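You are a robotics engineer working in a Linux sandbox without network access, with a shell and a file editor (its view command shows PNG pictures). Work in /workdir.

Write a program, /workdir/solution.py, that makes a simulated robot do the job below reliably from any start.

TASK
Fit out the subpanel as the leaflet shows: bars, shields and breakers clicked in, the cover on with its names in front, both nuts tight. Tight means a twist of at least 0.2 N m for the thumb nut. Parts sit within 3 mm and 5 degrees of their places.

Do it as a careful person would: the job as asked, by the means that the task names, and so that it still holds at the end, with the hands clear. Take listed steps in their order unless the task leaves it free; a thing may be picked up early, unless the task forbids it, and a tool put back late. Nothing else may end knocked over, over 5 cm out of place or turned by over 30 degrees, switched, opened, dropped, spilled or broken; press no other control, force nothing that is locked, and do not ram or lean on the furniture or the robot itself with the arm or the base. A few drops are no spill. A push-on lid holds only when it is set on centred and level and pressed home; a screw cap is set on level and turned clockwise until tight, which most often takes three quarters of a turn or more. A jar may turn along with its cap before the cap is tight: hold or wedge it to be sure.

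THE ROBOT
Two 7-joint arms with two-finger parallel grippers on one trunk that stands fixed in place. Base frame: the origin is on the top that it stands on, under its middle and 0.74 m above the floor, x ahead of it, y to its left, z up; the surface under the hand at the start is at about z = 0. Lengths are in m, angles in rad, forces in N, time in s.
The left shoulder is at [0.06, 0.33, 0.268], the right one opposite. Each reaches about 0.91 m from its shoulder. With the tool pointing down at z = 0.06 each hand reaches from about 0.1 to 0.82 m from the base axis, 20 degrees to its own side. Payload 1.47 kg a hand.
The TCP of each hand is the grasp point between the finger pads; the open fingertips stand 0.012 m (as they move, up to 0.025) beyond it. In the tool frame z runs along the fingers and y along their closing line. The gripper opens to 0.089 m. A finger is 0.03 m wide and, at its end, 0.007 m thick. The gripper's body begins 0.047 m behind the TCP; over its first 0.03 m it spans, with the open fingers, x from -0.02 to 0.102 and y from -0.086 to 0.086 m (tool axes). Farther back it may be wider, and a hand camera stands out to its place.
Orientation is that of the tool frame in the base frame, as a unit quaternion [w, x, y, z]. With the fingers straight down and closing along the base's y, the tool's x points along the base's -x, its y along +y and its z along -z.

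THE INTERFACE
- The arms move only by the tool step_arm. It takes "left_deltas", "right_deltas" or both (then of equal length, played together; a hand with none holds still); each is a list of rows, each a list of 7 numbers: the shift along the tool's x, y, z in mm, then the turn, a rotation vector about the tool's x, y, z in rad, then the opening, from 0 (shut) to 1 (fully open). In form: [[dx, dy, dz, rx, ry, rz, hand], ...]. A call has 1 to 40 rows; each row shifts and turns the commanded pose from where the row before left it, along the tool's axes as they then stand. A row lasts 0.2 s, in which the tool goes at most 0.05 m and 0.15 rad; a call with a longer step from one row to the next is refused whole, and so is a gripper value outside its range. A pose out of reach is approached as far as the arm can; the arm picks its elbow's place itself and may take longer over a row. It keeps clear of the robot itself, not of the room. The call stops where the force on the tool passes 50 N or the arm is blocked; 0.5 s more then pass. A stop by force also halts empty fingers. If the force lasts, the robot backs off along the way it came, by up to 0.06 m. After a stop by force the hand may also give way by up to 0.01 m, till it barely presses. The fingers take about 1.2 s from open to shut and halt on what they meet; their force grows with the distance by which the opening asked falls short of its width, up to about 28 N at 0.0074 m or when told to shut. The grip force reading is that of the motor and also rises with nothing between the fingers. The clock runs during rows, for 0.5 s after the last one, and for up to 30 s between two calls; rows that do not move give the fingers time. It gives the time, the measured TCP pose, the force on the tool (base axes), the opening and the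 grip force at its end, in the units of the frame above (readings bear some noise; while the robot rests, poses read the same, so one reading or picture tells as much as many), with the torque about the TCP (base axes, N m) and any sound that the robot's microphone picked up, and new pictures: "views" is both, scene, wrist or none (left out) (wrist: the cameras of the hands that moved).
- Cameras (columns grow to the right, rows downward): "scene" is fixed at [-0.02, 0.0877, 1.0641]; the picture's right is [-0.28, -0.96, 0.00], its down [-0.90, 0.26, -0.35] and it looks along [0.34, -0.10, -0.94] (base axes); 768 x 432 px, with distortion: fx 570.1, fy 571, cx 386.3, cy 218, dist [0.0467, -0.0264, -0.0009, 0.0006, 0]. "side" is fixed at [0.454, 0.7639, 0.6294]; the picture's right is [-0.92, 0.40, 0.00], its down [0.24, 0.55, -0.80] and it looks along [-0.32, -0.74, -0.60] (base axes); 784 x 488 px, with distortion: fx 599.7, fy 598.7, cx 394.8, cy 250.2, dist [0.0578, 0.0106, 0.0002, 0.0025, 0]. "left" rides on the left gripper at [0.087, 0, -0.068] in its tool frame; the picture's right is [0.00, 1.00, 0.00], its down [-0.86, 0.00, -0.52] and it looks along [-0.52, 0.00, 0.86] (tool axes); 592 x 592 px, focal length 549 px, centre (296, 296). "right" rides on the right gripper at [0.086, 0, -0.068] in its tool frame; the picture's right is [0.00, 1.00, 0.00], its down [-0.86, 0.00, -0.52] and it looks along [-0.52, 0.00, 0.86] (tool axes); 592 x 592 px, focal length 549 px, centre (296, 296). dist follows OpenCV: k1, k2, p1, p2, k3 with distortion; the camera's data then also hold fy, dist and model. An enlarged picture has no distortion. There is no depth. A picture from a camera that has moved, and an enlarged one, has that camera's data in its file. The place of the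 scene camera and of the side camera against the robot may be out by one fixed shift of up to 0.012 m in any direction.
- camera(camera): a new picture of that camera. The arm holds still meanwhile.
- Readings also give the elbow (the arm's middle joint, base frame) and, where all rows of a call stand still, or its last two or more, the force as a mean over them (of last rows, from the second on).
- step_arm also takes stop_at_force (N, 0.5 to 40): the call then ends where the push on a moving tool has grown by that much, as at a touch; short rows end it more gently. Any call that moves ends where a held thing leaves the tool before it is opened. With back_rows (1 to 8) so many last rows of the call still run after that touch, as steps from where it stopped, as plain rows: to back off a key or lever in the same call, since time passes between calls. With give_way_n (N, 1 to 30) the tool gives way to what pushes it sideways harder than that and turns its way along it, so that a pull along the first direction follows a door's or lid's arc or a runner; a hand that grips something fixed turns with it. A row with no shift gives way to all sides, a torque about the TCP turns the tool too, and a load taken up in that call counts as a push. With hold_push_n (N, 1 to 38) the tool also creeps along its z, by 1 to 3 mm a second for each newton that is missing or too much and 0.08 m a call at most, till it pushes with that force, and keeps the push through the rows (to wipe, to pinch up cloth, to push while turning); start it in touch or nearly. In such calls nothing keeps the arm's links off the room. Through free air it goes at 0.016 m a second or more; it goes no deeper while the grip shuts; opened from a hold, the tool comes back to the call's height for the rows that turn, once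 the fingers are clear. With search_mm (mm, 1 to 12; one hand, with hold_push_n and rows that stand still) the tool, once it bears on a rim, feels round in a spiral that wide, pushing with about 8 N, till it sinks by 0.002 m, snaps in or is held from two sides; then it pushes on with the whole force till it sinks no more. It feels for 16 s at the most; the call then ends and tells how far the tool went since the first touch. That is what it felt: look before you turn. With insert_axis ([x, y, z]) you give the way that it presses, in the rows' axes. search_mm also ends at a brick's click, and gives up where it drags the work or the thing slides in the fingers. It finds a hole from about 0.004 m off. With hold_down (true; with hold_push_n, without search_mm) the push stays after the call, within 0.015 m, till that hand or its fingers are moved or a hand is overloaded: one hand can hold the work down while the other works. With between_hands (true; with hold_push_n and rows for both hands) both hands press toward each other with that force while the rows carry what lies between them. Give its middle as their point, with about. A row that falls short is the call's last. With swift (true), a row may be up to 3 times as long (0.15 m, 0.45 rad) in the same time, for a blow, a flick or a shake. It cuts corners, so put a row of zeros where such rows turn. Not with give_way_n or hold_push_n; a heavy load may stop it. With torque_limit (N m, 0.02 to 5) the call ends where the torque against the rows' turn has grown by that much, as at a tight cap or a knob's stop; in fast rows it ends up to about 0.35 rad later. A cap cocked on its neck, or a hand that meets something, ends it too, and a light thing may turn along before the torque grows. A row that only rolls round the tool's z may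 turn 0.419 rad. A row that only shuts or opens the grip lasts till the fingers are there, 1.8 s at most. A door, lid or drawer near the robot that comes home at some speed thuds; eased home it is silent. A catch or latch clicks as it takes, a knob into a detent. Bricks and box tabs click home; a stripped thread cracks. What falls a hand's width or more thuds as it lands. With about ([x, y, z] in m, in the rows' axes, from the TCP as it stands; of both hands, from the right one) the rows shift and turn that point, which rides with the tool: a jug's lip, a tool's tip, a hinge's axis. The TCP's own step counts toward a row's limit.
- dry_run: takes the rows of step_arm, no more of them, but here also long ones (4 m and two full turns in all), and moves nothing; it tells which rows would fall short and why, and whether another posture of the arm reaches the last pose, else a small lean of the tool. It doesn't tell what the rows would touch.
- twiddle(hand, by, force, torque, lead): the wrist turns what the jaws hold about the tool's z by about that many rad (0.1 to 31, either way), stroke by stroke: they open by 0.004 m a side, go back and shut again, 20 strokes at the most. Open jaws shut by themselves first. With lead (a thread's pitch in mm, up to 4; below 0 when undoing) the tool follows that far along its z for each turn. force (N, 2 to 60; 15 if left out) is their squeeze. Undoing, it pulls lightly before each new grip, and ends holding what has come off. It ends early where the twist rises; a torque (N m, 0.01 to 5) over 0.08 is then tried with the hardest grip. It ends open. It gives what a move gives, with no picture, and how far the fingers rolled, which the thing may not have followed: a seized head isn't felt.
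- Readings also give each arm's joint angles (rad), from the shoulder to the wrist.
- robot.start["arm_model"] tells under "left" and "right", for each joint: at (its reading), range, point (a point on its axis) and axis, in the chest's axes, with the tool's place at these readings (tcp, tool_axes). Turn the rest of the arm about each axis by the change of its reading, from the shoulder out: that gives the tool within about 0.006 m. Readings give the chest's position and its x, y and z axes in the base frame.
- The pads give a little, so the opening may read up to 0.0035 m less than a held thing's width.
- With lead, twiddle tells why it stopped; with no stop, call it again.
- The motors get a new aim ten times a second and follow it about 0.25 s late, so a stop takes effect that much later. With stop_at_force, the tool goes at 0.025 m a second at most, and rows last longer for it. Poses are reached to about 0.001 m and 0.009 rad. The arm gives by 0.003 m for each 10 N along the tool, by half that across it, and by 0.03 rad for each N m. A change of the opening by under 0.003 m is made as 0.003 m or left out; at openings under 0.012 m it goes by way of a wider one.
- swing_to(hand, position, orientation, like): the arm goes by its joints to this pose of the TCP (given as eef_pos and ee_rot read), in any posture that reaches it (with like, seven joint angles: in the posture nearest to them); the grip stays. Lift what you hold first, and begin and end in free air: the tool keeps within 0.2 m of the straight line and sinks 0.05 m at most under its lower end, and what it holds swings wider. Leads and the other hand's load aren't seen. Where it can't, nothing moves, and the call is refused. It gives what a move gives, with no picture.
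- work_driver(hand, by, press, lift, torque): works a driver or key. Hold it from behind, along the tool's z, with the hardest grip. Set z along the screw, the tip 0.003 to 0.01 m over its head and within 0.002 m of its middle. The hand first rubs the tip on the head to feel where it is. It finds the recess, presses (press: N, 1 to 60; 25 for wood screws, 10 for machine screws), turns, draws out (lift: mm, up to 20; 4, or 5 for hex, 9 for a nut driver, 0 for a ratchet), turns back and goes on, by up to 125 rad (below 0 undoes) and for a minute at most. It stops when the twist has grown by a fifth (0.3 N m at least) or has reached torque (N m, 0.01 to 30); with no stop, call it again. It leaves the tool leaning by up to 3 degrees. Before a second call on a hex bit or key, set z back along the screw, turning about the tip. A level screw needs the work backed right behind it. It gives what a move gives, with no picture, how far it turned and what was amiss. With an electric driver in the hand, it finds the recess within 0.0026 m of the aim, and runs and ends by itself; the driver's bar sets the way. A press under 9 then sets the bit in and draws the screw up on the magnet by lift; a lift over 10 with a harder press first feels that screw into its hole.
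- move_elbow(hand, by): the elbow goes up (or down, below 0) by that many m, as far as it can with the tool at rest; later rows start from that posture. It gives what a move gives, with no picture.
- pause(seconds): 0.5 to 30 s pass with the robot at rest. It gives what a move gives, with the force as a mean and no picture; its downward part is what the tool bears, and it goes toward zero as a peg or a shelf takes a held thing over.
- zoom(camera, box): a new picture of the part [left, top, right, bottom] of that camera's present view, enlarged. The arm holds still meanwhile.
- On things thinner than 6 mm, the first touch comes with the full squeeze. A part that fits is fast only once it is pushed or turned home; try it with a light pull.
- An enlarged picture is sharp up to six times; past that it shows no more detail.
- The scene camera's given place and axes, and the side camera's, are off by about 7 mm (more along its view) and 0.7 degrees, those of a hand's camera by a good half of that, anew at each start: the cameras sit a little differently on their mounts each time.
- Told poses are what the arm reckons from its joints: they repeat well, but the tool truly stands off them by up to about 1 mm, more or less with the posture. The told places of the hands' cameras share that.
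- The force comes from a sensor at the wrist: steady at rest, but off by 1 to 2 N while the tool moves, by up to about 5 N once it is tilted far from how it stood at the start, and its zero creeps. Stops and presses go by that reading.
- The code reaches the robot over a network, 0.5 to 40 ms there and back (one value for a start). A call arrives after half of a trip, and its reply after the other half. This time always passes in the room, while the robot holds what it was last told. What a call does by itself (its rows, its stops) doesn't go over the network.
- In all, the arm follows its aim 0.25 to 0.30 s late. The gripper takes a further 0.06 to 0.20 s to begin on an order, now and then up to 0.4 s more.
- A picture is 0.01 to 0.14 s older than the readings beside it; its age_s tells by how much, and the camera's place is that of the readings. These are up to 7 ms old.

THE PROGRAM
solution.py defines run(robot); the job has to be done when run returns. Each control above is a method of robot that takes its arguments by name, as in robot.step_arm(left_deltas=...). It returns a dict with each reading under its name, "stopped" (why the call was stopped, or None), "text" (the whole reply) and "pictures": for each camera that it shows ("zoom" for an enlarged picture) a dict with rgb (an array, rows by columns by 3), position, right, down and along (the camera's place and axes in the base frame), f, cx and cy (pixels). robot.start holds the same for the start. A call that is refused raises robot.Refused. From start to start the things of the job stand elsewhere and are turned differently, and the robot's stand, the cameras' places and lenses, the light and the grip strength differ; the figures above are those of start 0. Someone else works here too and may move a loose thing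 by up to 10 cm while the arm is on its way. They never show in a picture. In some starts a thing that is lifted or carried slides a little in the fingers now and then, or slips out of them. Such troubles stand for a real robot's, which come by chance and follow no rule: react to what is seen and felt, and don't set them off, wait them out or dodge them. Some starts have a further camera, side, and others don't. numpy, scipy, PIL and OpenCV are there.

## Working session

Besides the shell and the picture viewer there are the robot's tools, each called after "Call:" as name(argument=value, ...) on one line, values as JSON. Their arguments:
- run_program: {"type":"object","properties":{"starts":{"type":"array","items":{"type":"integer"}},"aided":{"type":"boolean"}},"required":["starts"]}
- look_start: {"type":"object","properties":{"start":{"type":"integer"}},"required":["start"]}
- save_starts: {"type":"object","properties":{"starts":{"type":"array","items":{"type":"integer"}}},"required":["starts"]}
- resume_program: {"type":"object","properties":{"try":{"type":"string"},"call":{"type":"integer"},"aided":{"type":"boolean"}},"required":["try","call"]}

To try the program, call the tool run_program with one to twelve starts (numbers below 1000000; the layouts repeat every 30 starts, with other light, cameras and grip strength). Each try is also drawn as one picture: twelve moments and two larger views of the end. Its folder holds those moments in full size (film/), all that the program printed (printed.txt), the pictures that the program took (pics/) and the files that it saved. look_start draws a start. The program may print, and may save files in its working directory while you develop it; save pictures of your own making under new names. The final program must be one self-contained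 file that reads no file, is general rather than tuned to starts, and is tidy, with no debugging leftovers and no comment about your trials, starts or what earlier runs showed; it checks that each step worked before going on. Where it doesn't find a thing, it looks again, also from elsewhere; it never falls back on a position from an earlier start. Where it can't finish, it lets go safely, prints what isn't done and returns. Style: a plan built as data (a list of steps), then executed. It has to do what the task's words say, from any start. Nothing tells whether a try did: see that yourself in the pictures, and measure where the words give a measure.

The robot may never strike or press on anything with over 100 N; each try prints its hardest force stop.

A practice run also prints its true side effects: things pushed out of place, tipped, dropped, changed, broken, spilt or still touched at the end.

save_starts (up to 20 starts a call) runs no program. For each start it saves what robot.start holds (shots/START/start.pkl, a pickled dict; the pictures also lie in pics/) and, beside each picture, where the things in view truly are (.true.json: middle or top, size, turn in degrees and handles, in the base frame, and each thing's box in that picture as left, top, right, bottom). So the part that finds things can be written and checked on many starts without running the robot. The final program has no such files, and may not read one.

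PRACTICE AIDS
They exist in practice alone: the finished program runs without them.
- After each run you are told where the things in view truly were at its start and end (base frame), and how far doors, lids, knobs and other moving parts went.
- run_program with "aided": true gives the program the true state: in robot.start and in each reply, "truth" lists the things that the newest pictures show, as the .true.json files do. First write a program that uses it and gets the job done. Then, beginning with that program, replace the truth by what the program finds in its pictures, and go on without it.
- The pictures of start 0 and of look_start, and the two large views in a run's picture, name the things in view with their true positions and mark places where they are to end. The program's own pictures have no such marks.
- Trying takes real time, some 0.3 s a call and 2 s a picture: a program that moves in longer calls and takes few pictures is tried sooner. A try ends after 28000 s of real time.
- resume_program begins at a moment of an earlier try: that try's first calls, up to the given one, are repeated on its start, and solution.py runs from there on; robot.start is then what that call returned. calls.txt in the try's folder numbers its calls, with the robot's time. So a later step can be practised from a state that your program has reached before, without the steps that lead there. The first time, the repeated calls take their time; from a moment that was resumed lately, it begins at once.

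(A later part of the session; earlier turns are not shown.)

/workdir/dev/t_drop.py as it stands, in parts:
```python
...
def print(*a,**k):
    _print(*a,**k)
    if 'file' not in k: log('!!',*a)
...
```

Call:
run_program(starts=[60,62,63,65,70,72,76,82,86,89])

```text
start 60: the program ran to its end; ended at 1349 s after 610 calls; force stops 0; side effects: none; picture: runs/033_start60/film.png
truly, at the start (base frame, m): subpanel box middle [0.326, 0.021, 0.036], turned 13.0 degrees; panel cover middle [0.345, 0.278, 0.037], turned -93.0 degrees; neutral bar middle [0.187, 0.237, 0.015], turned 97.0 degrees; ground bar middle [0.204, 0.342, 0.02], turned -93.0 degrees; lug shield middle [0.198, -0.187, 0.019], turned -90.0 degrees; lug shield middle [0.198, -0.247, 0.019], turned -90.0 degrees; thirty amp breaker middle [0.393, -0.245, 0.039], turned -90.0 degrees; twenty amp breaker middle [0.281, -0.307, 0.039], turned -90.0 degrees; fifteen amp breaker middle [0.382, -0.373, 0.021], turned 101.0 degrees; fifteen amp breaker middle [0.28, -0.183, 0.039], turned -90.0 degrees; twenty amp breaker middle [0.38, -0.172, 0.021], turned 76.0 degrees; thirty amp breaker middle [0.28, -0.245, 0.039], turned -90.0 degrees; twenty amp breaker middle [0.394, -0.307, 0.039], turned -90.0 degrees; fifteen amp breaker middle [0.281, -0.369, 0.039], turned -90.0 degrees; thumb nut middle [0.199, -0.307, 0.017], turned -90.0 degrees; thumb nut middle [0.199, -0.367, 0.017], turned -90.0 degrees
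truly, at the end (base frame, m): subpanel box middle [0.326, 0.02, 0.036], turned 13.0 degrees; panel cover middle [0.326, 0.02, 0.068], turned 13.0 degrees; neutral bar middle [0.275, -0.054, 0.033], turned -167.0 degrees; ground bar middle [0.375, -0.031, 0.033], turned 13.0 degrees; lug shield middle [0.279, 0.071, 0.032], turned -39.0 degrees; lug shield middle [0.347, 0.086, 0.032], turned 108.0 degrees; thirty amp breaker middle [0.363, 0.029, 0.044], turned 13.0 degrees; twenty amp breaker middle [0.338, 0.023, 0.044], turned 13.0 degrees; fifteen amp breaker middle [0.413, 0.04, 0.044], turned 13.0 degrees; fifteen amp breaker middle [0.289, 0.012, 0.044], turned 13.0 degrees; twenty amp breaker middle [0.388, 0.034, 0.044], turned 13.0 degrees; thirty amp breaker middle [0.239, 0.0, 0.044], turned 13.0 degrees; twenty amp breaker middle [0.264, 0.006, 0.044], turned 13.0 degrees; fifteen amp breaker middle [0.314, 0.017, 0.044], turned 13.0 degrees; thumb nut middle [0.211, 0.06, 0.067], turned -74.0 degrees; thumb nut middle [0.441, -0.019, 0.067], turned 0.0 degrees
ground bar in the green socket: the ground bar is not where it was
20 A breaker in slot 5: the 20 A breaker is not in the fingers
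15 A breaker in slot 8: the 15 A breaker is not in the fingers
The subpanel is fitted out.

start 62: the program ran to its end; ended at 1177 s after 550 calls; force stops 0; side effects: none; picture: runs/033_start62/film.png
truly, at the start (base frame, m): subpanel box middle [0.356, 0.123, 0.036], turned 87.0 degrees; panel cover middle [0.343, 0.417, 0.037], turned -84.0 degrees; neutral bar middle [0.204, 0.348, 0.02], turned -84.0 degrees; ground bar middle [0.192, 0.446, 0.015], turned 83.0 degrees; lug shield middle [0.216, -0.077, 0.019], turned -93.0 degrees; lug shield middle [0.194, -0.124, 0.019], turned -149.0 degrees; thirty amp breaker middle [0.407, -0.148, 0.039], turned -93.0 degrees; twenty amp breaker middle [0.291, -0.203, 0.039], turned -93.0 degrees; fifteen amp breaker middle [0.393, -0.268, 0.021], turned 97.0 degrees; fifteen amp breaker middle [0.28, -0.091, 0.021], turned 78.0 degrees; twenty amp breaker middle [0.407, -0.071, 0.021], turned -95.0 degrees; thirty amp breaker middle [0.295, -0.141, 0.039], turned -93.0 degrees; twenty amp breaker middle [0.404, -0.21, 0.039], turned -93.0 degrees; fifteen amp breaker middle [0.287, -0.265, 0.039], turned -93.0 degrees; thumb nut middle [0.209, -0.197, 0.017], turned -93.0 degrees; thumb nut middle [0.188, -0.262, 0.017], turned -98.0 degrees
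truly, at the end (base frame, m): subpanel box middle [0.356, 0.123, 0.036], turned 86.0 degrees; panel cover middle [0.356, 0.122, 0.068], turned 87.0 degrees; neutral bar middle [0.412, 0.054, 0.033], turned -94.0 degrees; ground bar middle [0.419, 0.155, 0.033], turned -93.0 degrees; lug shield middle [0.298, 0.162, 0.032], turned -96.0 degrees; lug shield middle [0.294, 0.092, 0.032], turned -75.0 degrees; thirty amp breaker middle [0.35, 0.035, 0.044], turned 86.0 degrees; twenty amp breaker middle [0.352, 0.06, 0.044], turned 86.0 degrees; fifteen amp breaker middle [0.361, 0.212, 0.044], turned 86.0 degrees; fifteen amp breaker middle [0.355, 0.111, 0.044], turned 86.0 degrees; twenty amp breaker middle [0.359, 0.187, 0.044], turned 86.0 degrees; thirty amp breaker middle [0.358, 0.161, 0.044], turned 86.0 degrees; twenty amp breaker middle [0.356, 0.136, 0.044], turned 86.0 degrees; fifteen amp breaker middle [0.353, 0.085, 0.044], turned 86.0 degrees; thumb nut middle [0.285, 0.024, 0.067], turned -131.0 degrees; thumb nut middle [0.426, 0.222, 0.067], turned 18.0 degrees
The subpanel is fitted out.

start 63: the program ran to its end; ended at 1045 s after 476 calls; force stops 0; side effects: none; picture: runs/033_start63/film.png
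truly, at the start (base frame, m): subpanel box middle [0.268, 0.007, 0.036], turned 115.0 degrees; panel cover middle [0.365, 0.305, 0.037], turned -89.0 degrees; neutral bar middle [0.221, 0.249, 0.02], turned -89.0 degrees; ground bar middle [0.22, 0.359, 0.02], turned -89.0 degrees; lug shield middle [0.215, -0.187, 0.019], turned 36.0 degrees; lug shield middle [0.213, -0.263, 0.019], turned -89.0 degrees; thirty amp breaker middle [0.408, -0.259, 0.039], turned -89.0 degrees; twenty amp breaker middle [0.296, -0.323, 0.039], turned -89.0 degrees; fifteen amp breaker middle [0.41, -0.383, 0.039], turned -89.0 degrees; fifteen amp breaker middle [0.294, -0.199, 0.039], turned -89.0 degrees; twenty amp breaker middle [0.407, -0.197, 0.039], turned -89.0 degrees; thirty amp breaker middle [0.295, -0.261, 0.039], turned -89.0 degrees; twenty amp breaker middle [0.409, -0.321, 0.039], turned -89.0 degrees; fifteen amp breaker middle [0.297, -0.385, 0.039], turned -89.0 degrees; thumb nut middle [0.214, -0.323, 0.017], turned -89.0 degrees; thumb nut middle [0.203, -0.394, 0.017], turned 9.0 degrees
truly, at the end (base frame, m): subpanel box middle [0.268, 0.007, 0.036], turned 115.0 degrees; panel cover middle [0.268, 0.007, 0.068], turned 115.0 degrees; neutral bar middle [0.351, -0.027, 0.033], turned -65.0 degrees; ground bar middle [0.307, 0.065, 0.033], turned -65.0 degrees; lug shield middle [0.228, -0.05, 0.032], turned 38.0 degrees; lug shield middle [0.198, 0.013, 0.032], turned -75.0 degrees; thirty amp breaker middle [0.305, -0.074, 0.044], turned 115.0 degrees; twenty amp breaker middle [0.262, 0.018, 0.044], turned 115.0 degrees; fifteen amp breaker middle [0.273, -0.005, 0.044], turned 115.0 degrees; fifteen amp breaker middle [0.23, 0.087, 0.044], turned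 115.0 degrees; twenty amp breaker middle [0.241, 0.064, 0.044], turned 115.0 degrees; thirty amp breaker middle [0.251, 0.041, 0.044], turned 115.0 degrees; twenty amp breaker middle [0.295, -0.051, 0.044], turned 115.0 degrees; fifteen amp breaker middle [0.284, -0.028, 0.044], turned 115.0 degrees; thumb nut middle [0.282, 0.127, 0.067], turned -31.0 degrees; thumb nut middle [0.254, -0.114, 0.067], turned 121.0 degrees
20 A breaker in slot 5: the 20 A breaker is not in the fingers
The subpanel is fitted out.

start 65: the program ran to its end; ended at 1261 s after 597 calls; force stops 0; side effects: none; picture: runs/033_start65/film.png
truly, at the start (base frame, m): subpanel box middle [0.269, 0.042, 0.036], turned 167.0 degrees; panel cover middle [0.338, 0.305, 0.037], turned -89.0 degrees; neutral bar middle [0.194, 0.248, 0.02], turned -89.0 degrees; ground bar middle [0.203, 0.372, 0.015], turned 119.0 degrees; lug shield middle [0.219, -0.188, 0.019], turned -87.0 degrees; lug shield middle [0.207, -0.238, 0.019], turned -137.0 degrees; thirty amp breaker middle [0.406, -0.239, 0.021], turned 84.0 degrees; twenty amp breaker middle [0.307, -0.305, 0.039], turned -87.0 degrees; fifteen amp breaker middle [0.436, -0.36, 0.021], turned 51.0 degrees; fifteen amp breaker middle [0.3, -0.181, 0.039], turned -87.0 degrees; twenty amp breaker middle [0.413, -0.175, 0.039], turned -87.0 degrees; thirty amp breaker middle [0.304, -0.243, 0.039], turned -87.0 degrees; twenty amp breaker middle [0.42, -0.299, 0.039], turned -87.0 degrees; fifteen amp breaker middle [0.303, -0.379, 0.021], turned -95.0 degrees; thumb nut middle [0.225, -0.308, 0.017], turned -87.0 degrees; thumb nut middle [0.228, -0.368, 0.017], turned -87.0 degrees
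truly, at the end (base frame, m): subpanel box middle [0.269, 0.041, 0.036], turned 167.0 degrees; panel cover middle [0.27, 0.041, 0.068], turned 166.0 degrees; neutral bar middle [0.347, 0.086, 0.033], turned 167.0 degrees; ground bar middle [0.248, 0.109, 0.033], turned -14.0 degrees; lug shield middle [0.289, -0.025, 0.032], turned -115.0 degrees; lug shield middle [0.221, -0.009, 0.032], turned -123.0 degrees; thirty amp breaker middle [0.356, 0.021, 0.044], turned 167.0 degrees; twenty amp breaker middle [0.207, 0.056, 0.044], turned 167.0 degrees; fifteen amp breaker middle [0.282, 0.039, 0.044], turned 167.0 degrees; fifteen amp breaker middle [0.306, 0.033, 0.044], turned 166.0 degrees; twenty amp breaker middle [0.331, 0.027, 0.044], turned 166.0 degrees; thirty amp breaker middle [0.232, 0.05, 0.044], turned 167.0 degrees; twenty amp breaker middle [0.257, 0.044, 0.044], turned 167.0 degrees; fifteen amp breaker middle [0.183, 0.062, 0.044], turned 167.0 degrees; thumb nut middle [0.184, 0.128, 0.067], turned -84.0 degrees; thumb nut middle [0.355, -0.045, 0.067], turned -48.0 degrees
30 A breaker in slot 1: the 30 A breaker is not in the fingers
20 A breaker in slot 7: the 20 A breaker does not go into its seat
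The subpanel is fitted out.

start 70: the program ran to its end; ended at 1085 s after 510 calls; force stops 0; side effects: none; picture: runs/033_start70/film.png
truly, at the start (base frame, m): subpanel box middle [0.294, -0.019, 0.036], turned -4.0 degrees; panel cover middle [0.371, 0.297, 0.037], turned -92.0 degrees; neutral bar middle [0.221, 0.259, 0.015], turned 106.0 degrees; ground bar middle [0.217, 0.349, 0.015], turned -59.0 degrees; lug shield middle [0.218, -0.216, 0.019], turned -89.0 degrees; lug shield middle [0.218, -0.276, 0.019], turned -89.0 degrees; thirty amp breaker middle [0.402, -0.278, 0.021], turned 96.0 degrees; twenty amp breaker middle [0.301, -0.336, 0.039], turned -89.0 degrees; fifteen amp breaker middle [0.415, -0.397, 0.039], turned -89.0 degrees; fifteen amp breaker middle [0.276, -0.203, 0.021], turned 58.0 degrees; twenty amp breaker middle [0.413, -0.211, 0.039], turned -89.0 degrees; thirty amp breaker middle [0.3, -0.274, 0.039], turned -89.0 degrees; twenty amp breaker middle [0.414, -0.335, 0.039], turned -89.0 degrees; fifteen amp breaker middle [0.302, -0.398, 0.039], turned -89.0 degrees; thumb nut middle [0.229, -0.342, 0.017], turned 20.0 degrees; thumb nut middle [0.22, -0.396, 0.017], turned -89.0 degrees
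truly, at the end (base frame, m): subpanel box middle [0.294, -0.019, 0.036], turned -4.0 degrees; panel cover middle [0.295, -0.019, 0.068], turned -4.0 degrees; neutral bar middle [0.224, -0.075, 0.033], turned 176.0 degrees; ground bar middle [0.326, -0.083, 0.033], turned -4.0 degrees; lug shield middle [0.263, 0.043, 0.032], turned -36.0 degrees; lug shield middle [0.333, 0.038, 0.032], turned -17.0 degrees; thirty amp breaker middle [0.332, -0.022, 0.044], turned -4.0 degrees; twenty amp breaker middle [0.307, -0.02, 0.044], turned -4.0 degrees; fifteen amp breaker middle [0.281, -0.018, 0.044], turned -5.0 degrees; fifteen amp breaker middle [0.383, -0.025, 0.044], turned -5.0 degrees; twenty amp breaker middle [0.23, -0.015, 0.044], turned -5.0 degrees; thirty amp breaker middle [0.205, -0.013, 0.044], turned -5.0 degrees; twenty amp breaker middle [0.357, -0.024, 0.044], turned -4.0 degrees; fifteen amp breaker middle [0.256, -0.017, 0.044], turned -4.0 degrees; thumb nut middle [0.196, 0.052, 0.067], turned 127.0 degrees; thumb nut middle [0.392, -0.09, 0.067], turned -27.0 degrees
The subpanel is fitted out.

start 72: the program ran to its end; ended at 1169 s after 561 calls; force stops 0; side effects: none; picture: runs/033_start72/film.png
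truly, at the start (base frame, m): subpanel box middle [0.333, 0.007, 0.036], turned 134.0 degrees; panel cover middle [0.375, 0.3, 0.037], turned -90.0 degrees; neutral bar middle [0.23, 0.245, 0.02], turned -90.0 degrees; ground bar middle [0.23, 0.355, 0.02], turned -90.0 degrees; lug shield middle [0.201, -0.209, 0.019], turned 67.0 degrees; lug shield middle [0.209, -0.249, 0.019], turned -91.0 degrees; thirty amp breaker middle [0.404, -0.251, 0.039], turned -91.0 degrees; twenty amp breaker middle [0.29, -0.311, 0.039], turned -91.0 degrees; fifteen amp breaker middle [0.388, -0.384, 0.021], turned 61.0 degrees; fifteen amp breaker middle [0.3, -0.183, 0.021], turned -41.0 degrees; twenty amp breaker middle [0.415, -0.201, 0.021], turned -60.0 degrees; thirty amp breaker middle [0.291, -0.249, 0.039], turned -91.0 degrees; twenty amp breaker middle [0.403, -0.313, 0.039], turned -91.0 degrees; fifteen amp breaker middle [0.289, -0.373, 0.039], turned -91.0 degrees; thumb nut middle [0.208, -0.309, 0.017], turned -91.0 degrees; thumb nut middle [0.207, -0.369, 0.017], turned -91.0 degrees
truly, at the end (base frame, m): subpanel box middle [0.333, 0.007, 0.036], turned 134.0 degrees; panel cover middle [0.333, 0.007, 0.068], turned 134.0 degrees; neutral bar middle [0.423, 0.002, 0.033], turned -46.0 degrees; ground bar middle [0.351, 0.075, 0.033], turned -46.0 degrees; lug shield middle [0.314, -0.06, 0.032], turned 37.0 degrees; lug shield middle [0.266, -0.01, 0.032], turned -74.0 degrees; thirty amp breaker middle [0.395, -0.057, 0.044], turned 134.0 degrees; twenty amp breaker middle [0.324, 0.016, 0.044], turned 134.0 degrees; fifteen amp breaker middle [0.342, -0.002, 0.044], turned 134.0 degrees; fifteen amp breaker middle [0.271, 0.07, 0.044], turned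 134.0 degrees; twenty amp breaker middle [0.289, 0.052, 0.044], turned 134.0 degrees; thirty amp breaker middle [0.306, 0.034, 0.044], turned 135.0 degrees; twenty amp breaker middle [0.377, -0.039, 0.044], turned 135.0 degrees; fifteen amp breaker middle [0.36, -0.021, 0.044], turned 134.0 degrees; thumb nut middle [0.359, -0.112, 0.067], turned -110.0 degrees; thumb nut middle [0.307, 0.125, 0.067], turned 1.0 degrees
The subpanel is fitted out.

start 76: the program ran to its end; ended at 1009 s after 461 calls; force stops 0; side effects: none; picture: runs/033_start76/film.png
truly, at the start (base frame, m): subpanel box middle [0.291, 0.069, 0.036], turned 12.0 degrees; panel cover middle [0.338, 0.369, 0.037], turned -87.0 degrees; neutral bar middle [0.197, 0.306, 0.02], turned -87.0 degrees; ground bar middle [0.191, 0.416, 0.02], turned -87.0 degrees; lug shield middle [0.189, -0.184, 0.019], turned -30.0 degrees; lug shield middle [0.188, -0.251, 0.019], turned 17.0 degrees; thirty amp breaker middle [0.398, -0.206, 0.039], turned -82.0 degrees; twenty amp breaker middle [0.295, -0.283, 0.039], turned -82.0 degrees; fifteen amp breaker middle [0.416, -0.329, 0.039], turned -82.0 degrees; fifteen amp breaker middle [0.278, -0.161, 0.039], turned -82.0 degrees; twenty amp breaker middle [0.389, -0.145, 0.039], turned -82.0 degrees; thirty amp breaker middle [0.286, -0.222, 0.039], turned -82.0 degrees; twenty amp breaker middle [0.407, -0.267, 0.039], turned -82.0 degrees; fifteen amp breaker middle [0.304, -0.345, 0.039], turned -82.0 degrees; thumb nut middle [0.214, -0.294, 0.017], turned -82.0 degrees; thumb nut middle [0.222, -0.353, 0.017], turned -82.0 degrees
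truly, at the end (base frame, m): subpanel box middle [0.291, 0.069, 0.036], turned 12.0 degrees; panel cover middle [0.292, 0.069, 0.068], turned 13.0 degrees; ground bar middle [0.339, 0.017, 0.033], turned -168.0 degrees; lug shield middle [0.244, 0.121, 0.032], turned 26.0 degrees; lug shield middle [0.313, 0.135, 0.032], turned -141.0 degrees; thirty amp breaker middle [0.328, 0.077, 0.044], turned 12.0 degrees; twenty amp breaker middle [0.229, 0.056, 0.044], turned 12.0 degrees; fifteen amp breaker middle [0.378, 0.088, 0.044], turned 12.0 degrees; fifteen amp breaker middle [0.254, 0.061, 0.044], turned 12.0 degrees; twenty amp breaker middle [0.304, 0.072, 0.044], turned 12.0 degrees; thirty amp breaker middle [0.204, 0.05, 0.044], turned 12.0 degrees; twenty amp breaker middle [0.353, 0.083, 0.044], turned 12.0 degrees; fifteen amp breaker middle [0.279, 0.067, 0.044], turned 12.0 degrees; thumb nut middle [0.405, 0.029, 0.067], turned -46.0 degrees; thumb nut middle [0.177, 0.11, 0.067], turned -45.0 degrees; panel cover board middle [0.294, 0.366, 0.013], turned -87.0 degrees
The subpanel is fitted out.

start 82: the program ran to its end; ended at 1168 s after 543 calls; force stops 0; side effects: none; picture: runs/033_start82/film.png
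truly, at the start (base frame, m): subpanel box middle [0.279, -0.03, 0.036], turned -177.0 degrees; panel cover middle [0.352, 0.311, 0.037], turned -79.0 degrees; neutral bar middle [0.219, 0.231, 0.02], turned -79.0 degrees; ground bar middle [0.208, 0.321, 0.015], turned -156.0 degrees; lug shield middle [0.226, -0.203, 0.019], turned -90.0 degrees; lug shield middle [0.225, -0.263, 0.019], turned -90.0 degrees; thirty amp breaker middle [0.42, -0.263, 0.039], turned -90.0 degrees; twenty amp breaker middle [0.307, -0.324, 0.039], turned -90.0 degrees; fifteen amp breaker middle [0.42, -0.387, 0.039], turned -90.0 degrees; fifteen amp breaker middle [0.308, -0.2, 0.039], turned -90.0 degrees; twenty amp breaker middle [0.421, -0.201, 0.039], turned -90.0 degrees; thirty amp breaker middle [0.307, -0.262, 0.039], turned -90.0 degrees; twenty amp breaker middle [0.427, -0.336, 0.021], turned 87.0 degrees; fifteen amp breaker middle [0.322, -0.369, 0.021], turned -80.0 degrees; thumb nut middle [0.217, -0.337, 0.017], turned -61.0 degrees; thumb nut middle [0.225, -0.383, 0.017], turned -90.0 degrees
truly, at the end (base frame, m): subpanel box middle [0.279, -0.031, 0.036], turned -177.0 degrees; panel cover middle [0.278, -0.031, 0.068], turned -178.0 degrees; neutral bar middle [0.342, 0.034, 0.033], turned 2.0 degrees; ground bar middle [0.24, 0.029, 0.033], turned -177.0 degrees; lug shield middle [0.317, -0.089, 0.032], turned -48.0 degrees; lug shield middle [0.247, -0.092, 0.032], turned -14.0 degrees; thirty amp breaker middle [0.241, -0.032, 0.044], turned -177.0 degrees; twenty amp breaker middle [0.267, -0.031, 0.044], turned -177.0 degrees; fifteen amp breaker middle [0.292, -0.03, 0.044], turned -178.0 degrees; fifteen amp breaker middle [0.317, -0.029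, 0.044], turned -177.0 degrees; twenty amp breaker middle [0.343, -0.027, 0.044], turned -177.0 degrees; thirty amp breaker middle [0.368, -0.026, 0.044], turned -177.0 degrees; twenty amp breaker middle [0.216, -0.034, 0.044], turned -177.0 degrees; fifteen amp breaker middle [0.19, -0.035, 0.044], turned -177.0 degrees; thumb nut middle [0.173, 0.028, 0.067], turned -18.0 degrees; thumb nut middle [0.385, -0.09, 0.067], turned -25.0 degrees
15 A breaker in slot 3: the 15 A breaker is not in the fingers
nut 2 tight: the thumb nut is not in the fingers
The subpanel is fitted out.

start 86: the program ran to its end; ended at 1094 s after 506 calls; force stops 0; side effects: none; picture: runs/033_start86/film.png
truly, at the start (base frame, m): subpanel box middle [0.355, 0.018, 0.036], turned 74.0 degrees; panel cover middle [0.362, 0.303, 0.037], turned -90.0 degrees; neutral bar middle [0.217, 0.248, 0.02], turned -90.0 degrees; ground bar middle [0.233, 0.369, 0.015], turned -129.0 degrees; lug shield middle [0.197, -0.235, 0.019], turned -84.0 degrees; lug shield middle [0.204, -0.295, 0.019], turned -84.0 degrees; thirty amp breaker middle [0.39, -0.257, 0.021], turned -81.0 degrees; twenty amp breaker middle [0.292, -0.346, 0.039], turned -84.0 degrees; fifteen amp breaker middle [0.412, -0.395, 0.039], turned -84.0 degrees; fifteen amp breaker middle [0.279, -0.223, 0.039], turned -84.0 degrees; twenty amp breaker middle [0.391, -0.21, 0.039], turned -84.0 degrees; thirty amp breaker middle [0.285, -0.284, 0.039], turned -84.0 degrees; twenty amp breaker middle [0.405, -0.334, 0.039], turned -84.0 degrees; fifteen amp breaker middle [0.299, -0.408, 0.039], turned -84.0 degrees; thumb nut middle [0.198, -0.341, 0.017], turned 158.0 degrees; thumb nut middle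 [0.214, -0.398, 0.017], turned -4.0 degrees
truly, at the end (base frame, m): subpanel box middle [0.355, 0.018, 0.036], turned 74.0 degrees; panel cover middle [0.355, 0.017, 0.068], turned 74.0 degrees; neutral bar middle [0.395, -0.062, 0.033], turned 74.0 degrees; ground bar middle [0.423, 0.036, 0.033], turned -106.0 degrees; lug shield middle [0.287, 0.001, 0.032], turned -138.0 degrees; lug shield middle [0.307, 0.068, 0.032], turned -82.0 degrees; thirty amp breaker middle [0.365, 0.054, 0.044], turned 74.0 degrees; twenty amp breaker middle [0.372, 0.079, 0.044], turned 74.0 degrees; fifteen amp breaker middle [0.351, 0.006, 0.044], turned 74.0 degrees; fifteen amp breaker middle [0.379, 0.103, 0.044], turned 74.0 degrees; twenty amp breaker middle [0.358, 0.03, 0.044], turned 74.0 degrees; thirty amp breaker middle [0.33, -0.068, 0.044], turned 74.0 degrees; twenty amp breaker middle [0.337, -0.043, 0.044], turned 74.0 degrees; fifteen amp breaker middle [0.344, -0.019, 0.044], turned 74.0 degrees; thumb nut middle [0.265, -0.063, 0.067], turned 160.0 degrees; thumb nut middle [0.445, 0.099, 0.067], turned 91.0 degrees
The subpanel is fitted out.

start 89: the program ran to its end; ended at 1141 s after 510 calls; force stops 0; side effects: none; picture: runs/033_start89/film.png
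truly, at the start (base frame, m): subpanel box middle [0.34, 0.034, 0.036], turned 3.0 degrees; panel cover middle [0.345, 0.303, 0.037], turned -87.0 degrees; neutral bar middle [0.213, 0.222, 0.015], turned -51.0 degrees; ground bar middle [0.198, 0.351, 0.02], turned -87.0 degrees; lug shield middle [0.22, -0.189, 0.019], turned -96.0 degrees; lug shield middle [0.229, -0.235, 0.019], turned 31.0 degrees; thirty amp breaker middle [0.407, -0.269, 0.039], turned -96.0 degrees; twenty amp breaker middle [0.288, -0.318, 0.039], turned -96.0 degrees; fifteen amp breaker middle [0.394, -0.392, 0.039], turned -96.0 degrees; fifteen amp breaker middle [0.302, -0.195, 0.039], turned -96.0 degrees; twenty amp breaker middle [0.407, -0.192, 0.021], turned 108.0 degrees; thirty amp breaker middle [0.295, -0.256, 0.039], turned -96.0 degrees; twenty amp breaker middle [0.4, -0.33, 0.039], turned -96.0 degrees; fifteen amp breaker middle [0.281, -0.38, 0.039], turned -96.0 degrees; thumb nut middle [0.207, -0.308, 0.017], turned -96.0 degrees; thumb nut middle [0.2, -0.368, 0.017], turned -96.0 degrees
truly, at the end (base frame, m): subpanel box middle [0.34, 0.033, 0.036], turned 3.0 degrees; panel cover middle [0.341, 0.033, 0.068], turned 3.0 degrees; neutral bar middle [0.277, -0.031, 0.033], turned 3.0 degrees; ground bar middle [0.379, -0.026, 0.033], turned -177.0 degrees; lug shield middle [0.301, 0.091, 0.032], turned -93.0 degrees; lug shield middle [0.371, 0.095, 0.032], turned -41.0 degrees; thirty amp breaker middle [0.378, 0.035, 0.044], turned 3.0 degrees; twenty amp breaker middle [0.352, 0.034, 0.044], turned 3.0 degrees; fifteen amp breaker middle [0.327, 0.033, 0.044], turned 3.0 degrees; fifteen amp breaker middle [0.302, 0.031, 0.044], turned 3.0 degrees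; twenty amp breaker middle [0.403, 0.037, 0.044], turned 3.0 degrees; thirty amp breaker middle [0.251, 0.029, 0.044], turned 3.0 degrees; twenty amp breaker middle [0.276, 0.03, 0.044], turned 3.0 degrees; fifteen amp breaker middle [0.428, 0.038, 0.044], turned 3.0 degrees; thumb nut middle [0.446, -0.025, 0.067], turned -58.0 degrees; thumb nut middle [0.233, 0.092, 0.067], turned -109.0 degrees
The subpanel is fitted out.
```

```bash
cd /workdir && for d in runs/033*; do echo -n "$(basename $d) snaps per step: "; awk '/^==/{if(s)printf "%d ",n; s=1;n=0} /heard.*(snap|click)/{n++} END{print n}' $d/log.txt; grep twidd $d/log.txt | sed 's/ q\[[^]]*\]//; s/  */ /g; s/{.hand[^}]*}//' | cut -c1-260; done; grep -ho "'heard': '[^']*'" runs/033*/log.txt | sed 's/[0-9.]\+/N/g' | sort | uniq -c; cat runs/033_start60/printed.txt; ls runs/033_start60
```

```text
033_start60 snaps per step: 1 1 1 1 1 1 1 1 1 1 1 1 0 0 0
 #555 twidd r t1199.1 p[211.9 60.4 91.1] F[0.6, 0.3, 0.1] M[-0.04, 0.1, -0.02] o40.8/0.0  {'stopped': 'the twist at the wrist rose to the torque asked for', 'fingers rolled': '0.506', 'strokes': '2'}
 #603 twidd r t1337.7 p[440.4 -19.7 89.9] F[0.2, 0.2, 0.1] M[-0.02, 0.02, 0.0] o40.5/0.1  {'stopped': 'the twist at the wrist rose to the torque asked for', 'fingers rolled': '0.367', 'strokes': '2'}
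033_start62 snaps per step: 1 1 1 1 1 1 1 1 1 1 1 1 0 0 0
 #495 twidd r t1028.4 p[285.4 24.6 90.7] F[-0.3, -0.3, -0.3] M[0.04, -0.06, 0.01] o39.2/0.2  {'stopped': 'the twist at the wrist rose to the torque asked for', 'fingers rolled': '0.349', 'strokes': '2'}
 #543 twidd r t1167.5 p[425.7 222.1 90. ] F[-0.8, -0.4, 0.1] M[0.05, -0.13, 0.0] o39.2/0.1  {'stopped': 'the twist at the wrist rose to the torque asked for', 'fingers rolled': '0.175', 'strokes': '2'}
033_start63 snaps per step: 1 1 1 1 1 1 1 1 1 1 1 1 0 0 0
 #423 twidd r t901.3 p[ 253.3 -112.8 88.5] F[0.1, 0.6, -0.5] M[-0.07, 0.01, -0.02] o40.9/0.1  {'stopped': 'the twist at the wrist rose to the torque asked for', 'fingers rolled': '0.698', 'strokes': '2'}
 #470 twidd r t1036.6 p[281.3 127.3 91.3] F[-0.6, 0.8, -0.3] M[-0.11, -0.08, -0.02] o39.2/0.1  {'stopped': 'the twist at the wrist rose to the torque asked for', 'fingers rolled': '0.332', 'strokes': '2'}
033_start65 snaps per step: 1 1 1 1 1 1 1 1 1 1 1 1 0 0 0
 #543 twidd r t1118.7 p[356.4 -44.2 91.6] F[0.7, 0.3, -0.7] M[-0.02, 0.07, 0.02] o40.4/0.1  {'stopped': 'the twist at the wrist rose to the torque asked for', 'fingers rolled': '0.122', 'strokes': '2'}
 #590 twidd r t1249.8 p[183.9 127.6 91.2] F[0.8, 0.1, -0.5] M[0.01, 0.07, 0.02] o39.6/0.1  {'stopped': 'the twist at the wrist rose to the torque asked for', 'fingers rolled': '0.017', 'strokes': '2'}
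033_start70 snaps per step: 1 1 1 1 1 1 1 1 1 1 1 1 0 0 0
 #456 twidd r t938.5 p[195.5 51.2 90.9] F[-0.1, -0.4, 0.8] M[0.04, -0.02, -0.01] o40.0/0.2  {'stopped': 'the twist at the wrist rose to the torque asked for', 'fingers rolled': '0.716', 'strokes': '2'}
 #503 twidd r t1075.2 p[392.1 -90.9 89.3] F[-0.1, 0.0, 0.2] M[-0.01, -0.01, -0.01] o40.5/0.2  {'stopped': 'the twist at the wrist rose to the torque asked for', 'fingers rolled': '0.681', 'strokes': '2'}
033_start72 snaps per step: 1 1 1 1 1 1 1 1 1 1 1 1 0 0 0
 #507 twidd r t1029.5 p[ 357.3 -112.3 89. ] F[0.4, 0.0, 0.0] M[0.0, 0.05, -0.01] o40.5/0.0  {'stopped': 'the twist at the wrist rose to the torque asked for', 'fingers rolled': '0.384', 'strokes': '2'}
 #555 twidd r t1160.8 p[305.9 124.2 87.1] F[0.2, -0.2, -0.3] M[0.05, 0.04, -0.01] o40.5/0.0  {'stopped': 'the twist at the wrist rose to the torque asked for', 'fingers rolled': '0.017', 'strokes': '2'}
033_start76 snaps per step: 1 1 1 1 1 1 1 1 1 1 1 1 0 0 0
 #408 twidd r t846.9 p[177.5 110.4 89.5] F[0.1, 0.0, 0.0] M[0.0, 0.0, -0.02] o40.3/0.0  {'stopped': 'the twist at the wrist rose to the torque asked for', 'fingers rolled': '0.698', 'strokes': '2'}
 #454 twidd r t998.0 p[405.5 28. 90.8] F[0.0, -0.1, 0.5] M[0.02, -0.02, -0.03] o40.3/0.0  {'stopped': 'the twist at the wrist rose to the torque asked for', 'fingers rolled': '0.349', 'strokes': '2'}
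033_start82 snaps per step: 1 1 1 1 1 1 1 1 1 1 1 1 0 0 0
 #474 twidd r t998.2 p[385.2 -89.6 91.2] F[0.3, -0.1, -0.1] M[0.04, 0.06, 0.01] o40.5/0.1  {'stopped': 'the twist at the wrist rose to the torque asked for', 'strokes': '2'}
 #537 twidd r t1158.2 p[174.2 29.1 91.9] F[0.1, -0.3, -0.2] M[0.09, 0.04, 0.03] o40.0/0.1  {'stopped': 'the twist at the wrist rose to the torque asked for', 'strokes': '2'}
033_start86 snaps per step: 1 1 1 1 1 1 1 1 1 1 1 1 0 0 0
 #450 twidd r t937.6 p[264.4 -63.9 89.3] F[0.5, 0.2, 0.0] M[-0.03, 0.06, 0.01] o39.9/0.0  {'stopped': 'the twist at the wrist rose to the torque asked for', 'fingers rolled': '0.698', 'strokes': '2'}
 #499 twidd r t1082.5 p[444.3 99.5 89.8] F[0.4, 0.6, 0.0] M[-0.1, 0.05, 0.0] o39.6/0.0  {'stopped': 'the twist at the wrist rose to the torque asked for', 'fingers rolled': '0.262', 'strokes': '2'}
033_start89 snaps per step: 1 1 1 1 1 1 1 1 1 1 1 1 0 0 0
 #453 twidd r t973.6 p[232.8 93.2 91.1] F[0.0, -0.2, -0.1] M[0.03, -0.02, -0.01] o40.9/0.0  {'fingers rolled': '1.204', 'strokes': '2'}
 #454 twidd r t986.4 p[232.6 92.6 91.1] F[0.0, -0.3, -0.1] M[0.04, -0.02, 0.0] o40.3/0.0  {'stopped': 'the twist at the wrist rose to the torque asked for', 'fingers rolled': '0.175', 'strokes': '2'}
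 #502 twidd r t1128.0 p[446.4 -24.4 90. ] F[-0.1, -0.2, -0.3] M[0.04, -0.04, 0.0] o38.3/0.0  {'stopped': 'the twist at the wrist rose to the torque asked for', 'fingers rolled': '0.157', 'strokes': '2'}
    120 'heard': 'snap'
ground bar in the green socket: the ground bar is not where it was
20 A breaker in slot 5: the 20 A breaker is not in the fingers
15 A breaker in slot 8: the 15 A breaker is not in the fingers
The subpanel is fitted out.
calls.txt
film
film.png
log.txt
obs.pkl
pics
printed.txt
solution.py
```

View /workdir/runs/033_start82/film.png

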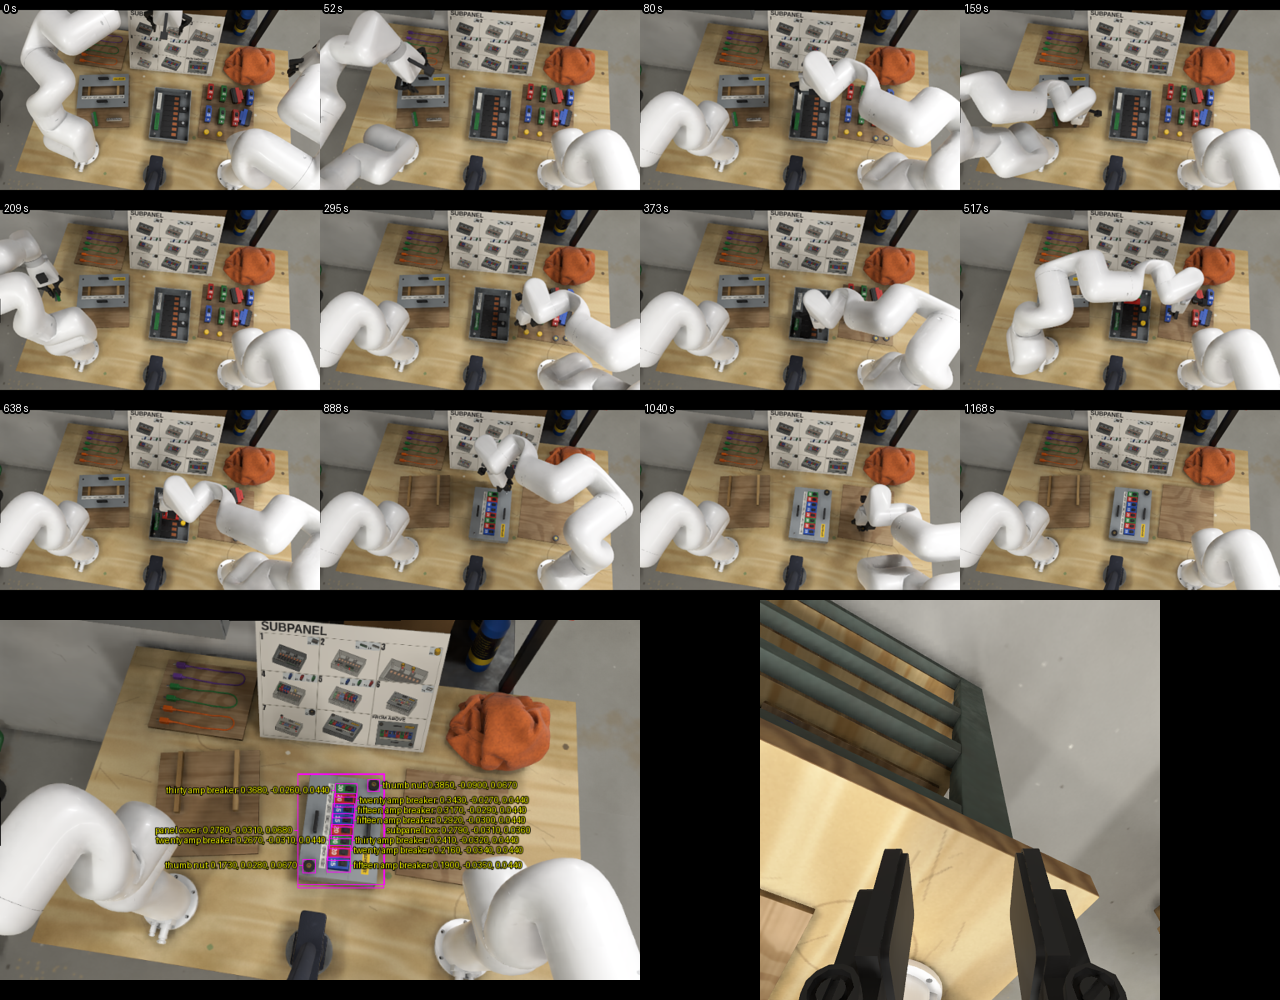

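```bash
cd /workdir && for d in runs/033*; do awk -v d=$(basename $d) '/^==/{n=0} /torque_limit/{n++; l=$0} /twidd/{print d, n, l}' $d/log.txt; done | sed 's/ q\[[^]]*\]//; s/  */ /g; s/{.torque_limit[^}]*}//; s/(right hand): the//' | cut -c1-190; sed -n '/== nut 1/,/== nut 2/p' runs/033_start82/log.txt | sed 's/ q\[[^]]*\]//; s/  */ /g' | grep -A32 -m1 torque_limit | cut -c1-170 | tail -22
```

```text
033_start60 8 #553 step_ r t1183.8 p[213.2 59. 91.4] F[0.3, 0.4, 0.0] M[-0.05, 0.03, -0.01] o33.3/0.1  {'stopped': 'stopped in row 22  torque grew by the amount asked'}
033_start60 9 #601 step_ r t1322.6 p[440. -19.7 90.2] F[-0.3, 1.0, 0.0] M[-0.15, -0.13, -0.2] o24.9/27.9  {'stopped': 'stopped in row 5  torque grew by the amount asked'}
033_start62 9 #493 step_ r t1013.6 p[284.8 25.6 90.9] F[-1.2, 0.1, 0.1] M[0.15, 0.11, 0.05] o24.8/28.5  {'stopped': 'stopped in row 4  torque grew by the amount asked'}
033_start62 9 #541 step_ r t1153.3 p[425.4 222.3 90.3] F[-1.6, -1.3, 1.2] M[0.0, -0.15, -0.12] o24.8/27.7  {'stopped': 'stopped in row 4  torque grew by the amount asked'}
033_start63 8 #421 step_ r t886.4 p[ 253.3 -113.2 88.7] F[-0.1, 0.0, -0.3] M[0.03, -0.02, -0.01] o33.3/0.0  {'stopped': 'stopped in row 22  torque grew by the amount asked'}
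033_start63 9 #468 step_ r t1022.0 p[281.2 127.6 90.9] F[-0.5, 1.2, -0.7] M[-0.06, -0.17, -0.03] o25.2/28.0  {'stopped': 'stopped in row 4  torque grew by the amount asked'}
033_start65 9 #541 step_ r t1104.1 p[355. -44. 91.7] F[0.5, 1.2, -0.4] M[0.03, 0.1, -0.24] o25.2/28.0  {'stopped': 'stopped in row 5  torque grew by the amount asked'}
033_start65 9 #588 step_ r t1235.8 p[183.7 127.5 91.6] F[0.6, 0.8, -0.1] M[-0.11, 0.07, -0.11] o24.8/27.7  {'stopped': 'stopped in row 5  torque grew by the amount asked'}
033_start70 9 #454 step_ r t920.3 p[195.2 52.2 91.2] F[-1.3, -0.6, 1.2] M[0.06, -0.19, -0.13] o25.2/27.6  {'stopped': 'stopped in row 4  torque grew by the amount asked'}
033_start70 9 #501 step_ r t1060.0 p[392.7 -89.8 89.8] F[-1.3, 0.8, 0.3] M[-0.03, -0.06, -0.05] o24.8/28.2  {'stopped': 'stopped in row 5  torque grew by the amount asked'}
033_start72 9 #505 step_ r t1014.7 p[ 358.1 -112. 89.8] F[-0.2, 1.2, 0.7] M[0.18, 0.19, -0.29] o25.2/27.9  {'stopped': 'stopped in row 5  torque grew by the amount asked'}
033_start72 9 #553 step_ r t1146.9 p[306.5 123.7 87.8] F[-0.7, -0.4, -0.1] M[0.1, 0.07, -0.24] o24.8/27.6  {'stopped': 'stopped in row 3  torque grew by the amount asked'}
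033_start76 8 #406 step_ r t830.8 p[177.5 109.8 89.9] F[0.2, 0.0, 0.3] M[0.0, 0.02, -0.03] o33.3/0.1  {'stopped': 'stopped in row 22  torque grew by the amount asked'}
033_start76 8 #452 step_ r t984.2 p[405.8 27.7 91. ] F[-0.3, -0.1, 0.4] M[0.02, -0.06, -0.03] o33.3/0.0  {'stopped': 'stopped in row 22  torque grew by the amount asked'}
033_start82 9 #472 step_ r t984.8 p[385.1 -89.7 91.5] F[0.6, 1.2, -0.1] M[0.12, 0.08, -0.29] o24.8/27.8  {'stopped': 'stopped in row 5  torque grew by the amount asked'}
033_start82 9 #535 step_ r t1144.8 p[173.8 29.1 92.2] F[-0.7, 0.2, 0.1] M[0.07, -0.08, -0.2] o24.8/27.8  {'stopped': 'stopped in row 5  torque grew by the amount asked'}
033_start86 9 #448 step_ r t921.0 p[264.3 -65. 89.5] F[-0.4, 0.6, 0.2] M[0.06, 0.08, -0.08] o24.8/28.3  {'stopped': 'stopped in row 6  torque grew by the amount asked'}
033_start86 9 #497 step_ r t1067.8 p[444. 99.4 90.3] F[0.0, -0.9, 0.4] M[0.17, 0.14, -0.14] o24.8/28.2  {'stopped': 'stopped in row 4  torque grew by the amount asked'}
033_start89 9 #451 step_ r t954.2 p[232.5 93.5 91.1] F[-1.1, -0.5, 0.1] M[0.07, 0.15, -0.16] o24.8/27.6  {'stopped': 'stopped in row 3  torque grew by the amount asked'}
033_start89 9 #451 step_ r t954.2 p[232.5 93.5 91.1] F[-1.1, -0.5, 0.1] M[0.07, 0.15, -0.16] o24.8/27.6  {'stopped': 'stopped in row 3  torque grew by the amount asked'}
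033_start89 9 #500 step_ r t1114.0 p[446.1 -24.4 90.1] F[-0.1, -0.7, 0.1] M[0.21, 0.06, -0.16] o24.8/27.9  {'stopped': 'stopped in row 6  torque grew by the amount asked'}
 #463 step_ r t946.6 p[385.5 -90.1 95. ] F[0.3, -0.2, 0.0] M[0.05, 0.07, 0.01] o32.3/0.1 
 #464 step_ r t955.0 p[385.5 -89.2 93.6] F[0.2, -0.4, 0.1] M[0.09, 0.05, 0.02] o32.3/0.0 {'torque_limit': 0.12} 
 #465 step_ r t955.8 p[385.5 -90.2 93.7] F[0.2, -0.1, 0.2] M[0.03, 0.05, 0.03] o32.3/0.0 
 #466 step_ r t964.1 p[385.3 -90.3 92.7] F[-0.1, -0.3, 0.0] M[0.06, 0.0, 0.01] o32.8/0.1 {'torque_limit': 0.12} 
 #467 step_ r t964.9 p[385.1 -89.9 93.3] F[0.2, -0.4, 0.1] M[0.08, 0.05, 0.02] o32.8/0.0 
 #468 step_ r t973.1 p[384.9 -89.5 91.6] F[0.1, -0.5, -0.1] M[0.12, 0.03, 0.02] o32.8/0.1 {'torque_limit': 0.12} 
 #469 step_ r t973.9 p[385.9 -90.4 92.7] F[0.1, 0.0, 0.1] M[0.02, 0.04, 0.02] o32.8/0.1 
 #470 step_ r t982.1 p[385.9 -89.7 91.6] F[0.5, -0.2, 0.1] M[0.05, 0.11, 0.02] o33.2/0.0 {'torque_limit': 0.12} 
 #471 step_ r t982.9 p[385.7 -89.8 91.5] F[0.3, -0.3, 0.2] M[0.06, 0.06, 0.02] o33.2/0.0 
 #472 step_ r t984.8 p[385.1 -89.7 91.5] F[0.6, 1.2, -0.1] M[0.12, 0.08, -0.29] o24.8/27.8 {'torque_limit': 0.12} {'stopped': 'stopped in row 5 (right hand): the torque g
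 #473 step_ r t986.1 p[385.2 -89.8 91.3] F[0.1, -0.4, 0.0] M[0.09, 0.03, 0.01] o33.2/0.1 
 #474 twidd r t998.2 p[385.2 -89.6 91.2] F[0.3, -0.1, -0.1] M[0.04, 0.06, 0.01] o40.5/0.1 {'hand': 'right', 'by': 1.2, 'lead': 1.0, 'torque': 0.3} {'stopped': 'the twist 
 #475 step_ r t999.6 p[385.6 -89.6 161.9] F[0.4, -0.2, 0.1] M[0.07, 0.07, 0.01] o33.2/0.1 
 #476 pause r t1000.6 p[385.6 -89.9 161.3] F[0.1, -0.1, -0.3] M[0.05, 0.04, 0.01] o33.2/0.0 {'seconds': 0.5} 
 #477 camera {'camera': 'right'} 
 fit thumb nut [ 0.29 -0.42 0.09] [ 0.12 0.07 -0. ] 0.72/0.74 
 fit thumb nut [ 0.35 -0.48 0.15] [ 0.16 0.07 -0. ] 0.73/0.73 
 fit thumb nut [ 0.38 -0.49 0.17] [ 0.19 0.03 -0.03] 0.75/0.72 
 fit thumb nut [ 0.31 -0.43 0.14] [-0.01 0.01 0. ] 0.68/0.31 
 fit thumb nut [-0.13 -0.57 4.08] [-0.05 -0.07 0. ] 0.43/0.38 
 fit thumb nut [-0.15 -0.59 4.19] [-0.05 -0.23 -0.01] 0.43/0.39 
== nut 2 tight cpu 156
```

```bash
cd /workdir && grep -n twiddle runs/033_start65/calls.txt | cut -c1-120; cat > solution.py <<'EOF'
def run(robot):
    robot.step_arm(right_deltas=[[0,0,0,0,0,0,0]])
    for i in range(40):
        r = robot.step_arm(right_deltas=[[0,0,0,0,0,0.012,0],[0]*7,[0]*7])
        print(round(0.012*(i+1),3), r["right_torque"][2], end=" | ")
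        if r["right_torque"][2] < -0.26: break
    robot.step_arm(right_deltas=[[0,0,0,0,0,0,0.4]])
    robot.step_arm(right_deltas=[[0,0,-40,0,0,0,0.4]]*3)
EOF
```

```text
543:543 1118.7 s twiddle
590:590 1249.8 s twiddle
```

Call:
resume_program(try="033_start65", call=590)

```text
start 65: the program ran to its end; ended at 1301 s after 43 calls; force stops 0; side effects: none; picture: runs/034_start65/film.png
truly, at the start (base frame, m): subpanel box middle [0.269, 0.042, 0.036], turned 167.0 degrees; panel cover middle [0.338, 0.305, 0.037], turned -89.0 degrees; neutral bar middle [0.194, 0.248, 0.02], turned -89.0 degrees; ground bar middle [0.203, 0.372, 0.015], turned 119.0 degrees; lug shield middle [0.219, -0.188, 0.019], turned -87.0 degrees; lug shield middle [0.207, -0.238, 0.019], turned -137.0 degrees; thirty amp breaker middle [0.406, -0.239, 0.021], turned 84.0 degrees; twenty amp breaker middle [0.307, -0.305, 0.039], turned -87.0 degrees; fifteen amp breaker middle [0.436, -0.36, 0.021], turned 51.0 degrees; fifteen amp breaker middle [0.3, -0.181, 0.039], turned -87.0 degrees; twenty amp breaker middle [0.413, -0.175, 0.039], turned -87.0 degrees; thirty amp breaker middle [0.304, -0.243, 0.039], turned -87.0 degrees; twenty amp breaker middle [0.42, -0.299, 0.039], turned -87.0 degrees; fifteen amp breaker middle [0.303, -0.379, 0.021], turned -95.0 degrees; thumb nut middle [0.225, -0.308, 0.017], turned -87.0 degrees; thumb nut middle [0.228, -0.368, 0.017], turned -87.0 degrees
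truly, at the end (base frame, m): subpanel box middle [0.269, 0.042, 0.036], turned 167.0 degrees; panel cover middle [0.27, 0.041, 0.068], turned 166.0 degrees; neutral bar middle [0.347, 0.086, 0.033], turned 167.0 degrees; ground bar middle [0.248, 0.109, 0.033], turned -14.0 degrees; lug shield middle [0.289, -0.025, 0.032], turned -115.0 degrees; lug shield middle [0.221, -0.009, 0.032], turned -123.0 degrees; thirty amp breaker middle [0.356, 0.021, 0.044], turned 167.0 degrees; twenty amp breaker middle [0.207, 0.056, 0.044], turned 167.0 degrees; fifteen amp breaker middle [0.282, 0.039, 0.044], turned 167.0 degrees; fifteen amp breaker middle [0.306, 0.033, 0.044], turned 166.0 degrees; twenty amp breaker middle [0.331, 0.027, 0.044], turned 166.0 degrees; thirty amp breaker middle [0.232, 0.05, 0.044], turned 167.0 degrees; twenty amp breaker middle [0.257, 0.044, 0.044], turned 167.0 degrees; fifteen amp breaker middle [0.183, 0.062, 0.044], turned 167.0 degrees; thumb nut middle [0.184, 0.128, 0.067], turned -98.0 degrees; thumb nut middle [0.355, -0.045, 0.067], turned -48.0 degrees
0.012 0.14 | 0.024 0.3 | 0.036 0.33 | 0.048 0.25 | 0.06 0.35 | 0.072 0.44 | 0.084 0.39 | 0.096 0.28 | 0.108 0.25 | 0.12 0.43 | 0.132 0.28 | 0.144 0.33 | 0.156 0.3 | 0.168 0.33 | 0.18 0.45 | 0.192 0.33 | 0.204 0.44 | 0.216 0.38 | 0.228 0.38 | 0.24 0.35 | 0.252 0.31 | 0.264 0.38 | 0.276 0.26 | 0.288 0.26 | 0.3 0.35 | 0.312 0.32 | 0.324 0.22 | 0.336 0.22 | 0.348 0.21 | 0.36 0.28 | 0.372 0.18 | 0.384 0.33 | 0.396 0.39 | 0.408 0.32 | 0.42 0.26 | 0.432 0.27 | 0.444 0.22 | 0.456 0.22 | 0.468 0.35 | 0.48 0.33 |
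```

```bash
cd /workdir && cat > solution.py <<'EOF'
def run(robot):
    def yaw(r): return [t["yaw"] if "yaw" in t else {k:v for k,v in t.items() if "turn" in k} for t in r["truth"] if t["name"]=="thumb nut" and t["centre"][0]<0.25]
    r = robot.step_arm(right_deltas=[[0,0,0,0,0,0,0]], views="both")
    print("shut", r["right_torque"][2], yaw(r))
    for i in range(14):
        r = robot.step_arm(right_deltas=[[0,0,0,0,0,0.005,0],[0]*7,[0]*7], views="wrist")
        print(round(0.005*(i+1),3), r["right_torque"][2], yaw(r), end=" | ")
    robot.step_arm(right_deltas=[[0,0,0,0,0,0,0.4]])
    robot.step_arm(right_deltas=[[0,0,-40,0,0,0,0.4]]*3)
EOF
```

```text
(no output)
```

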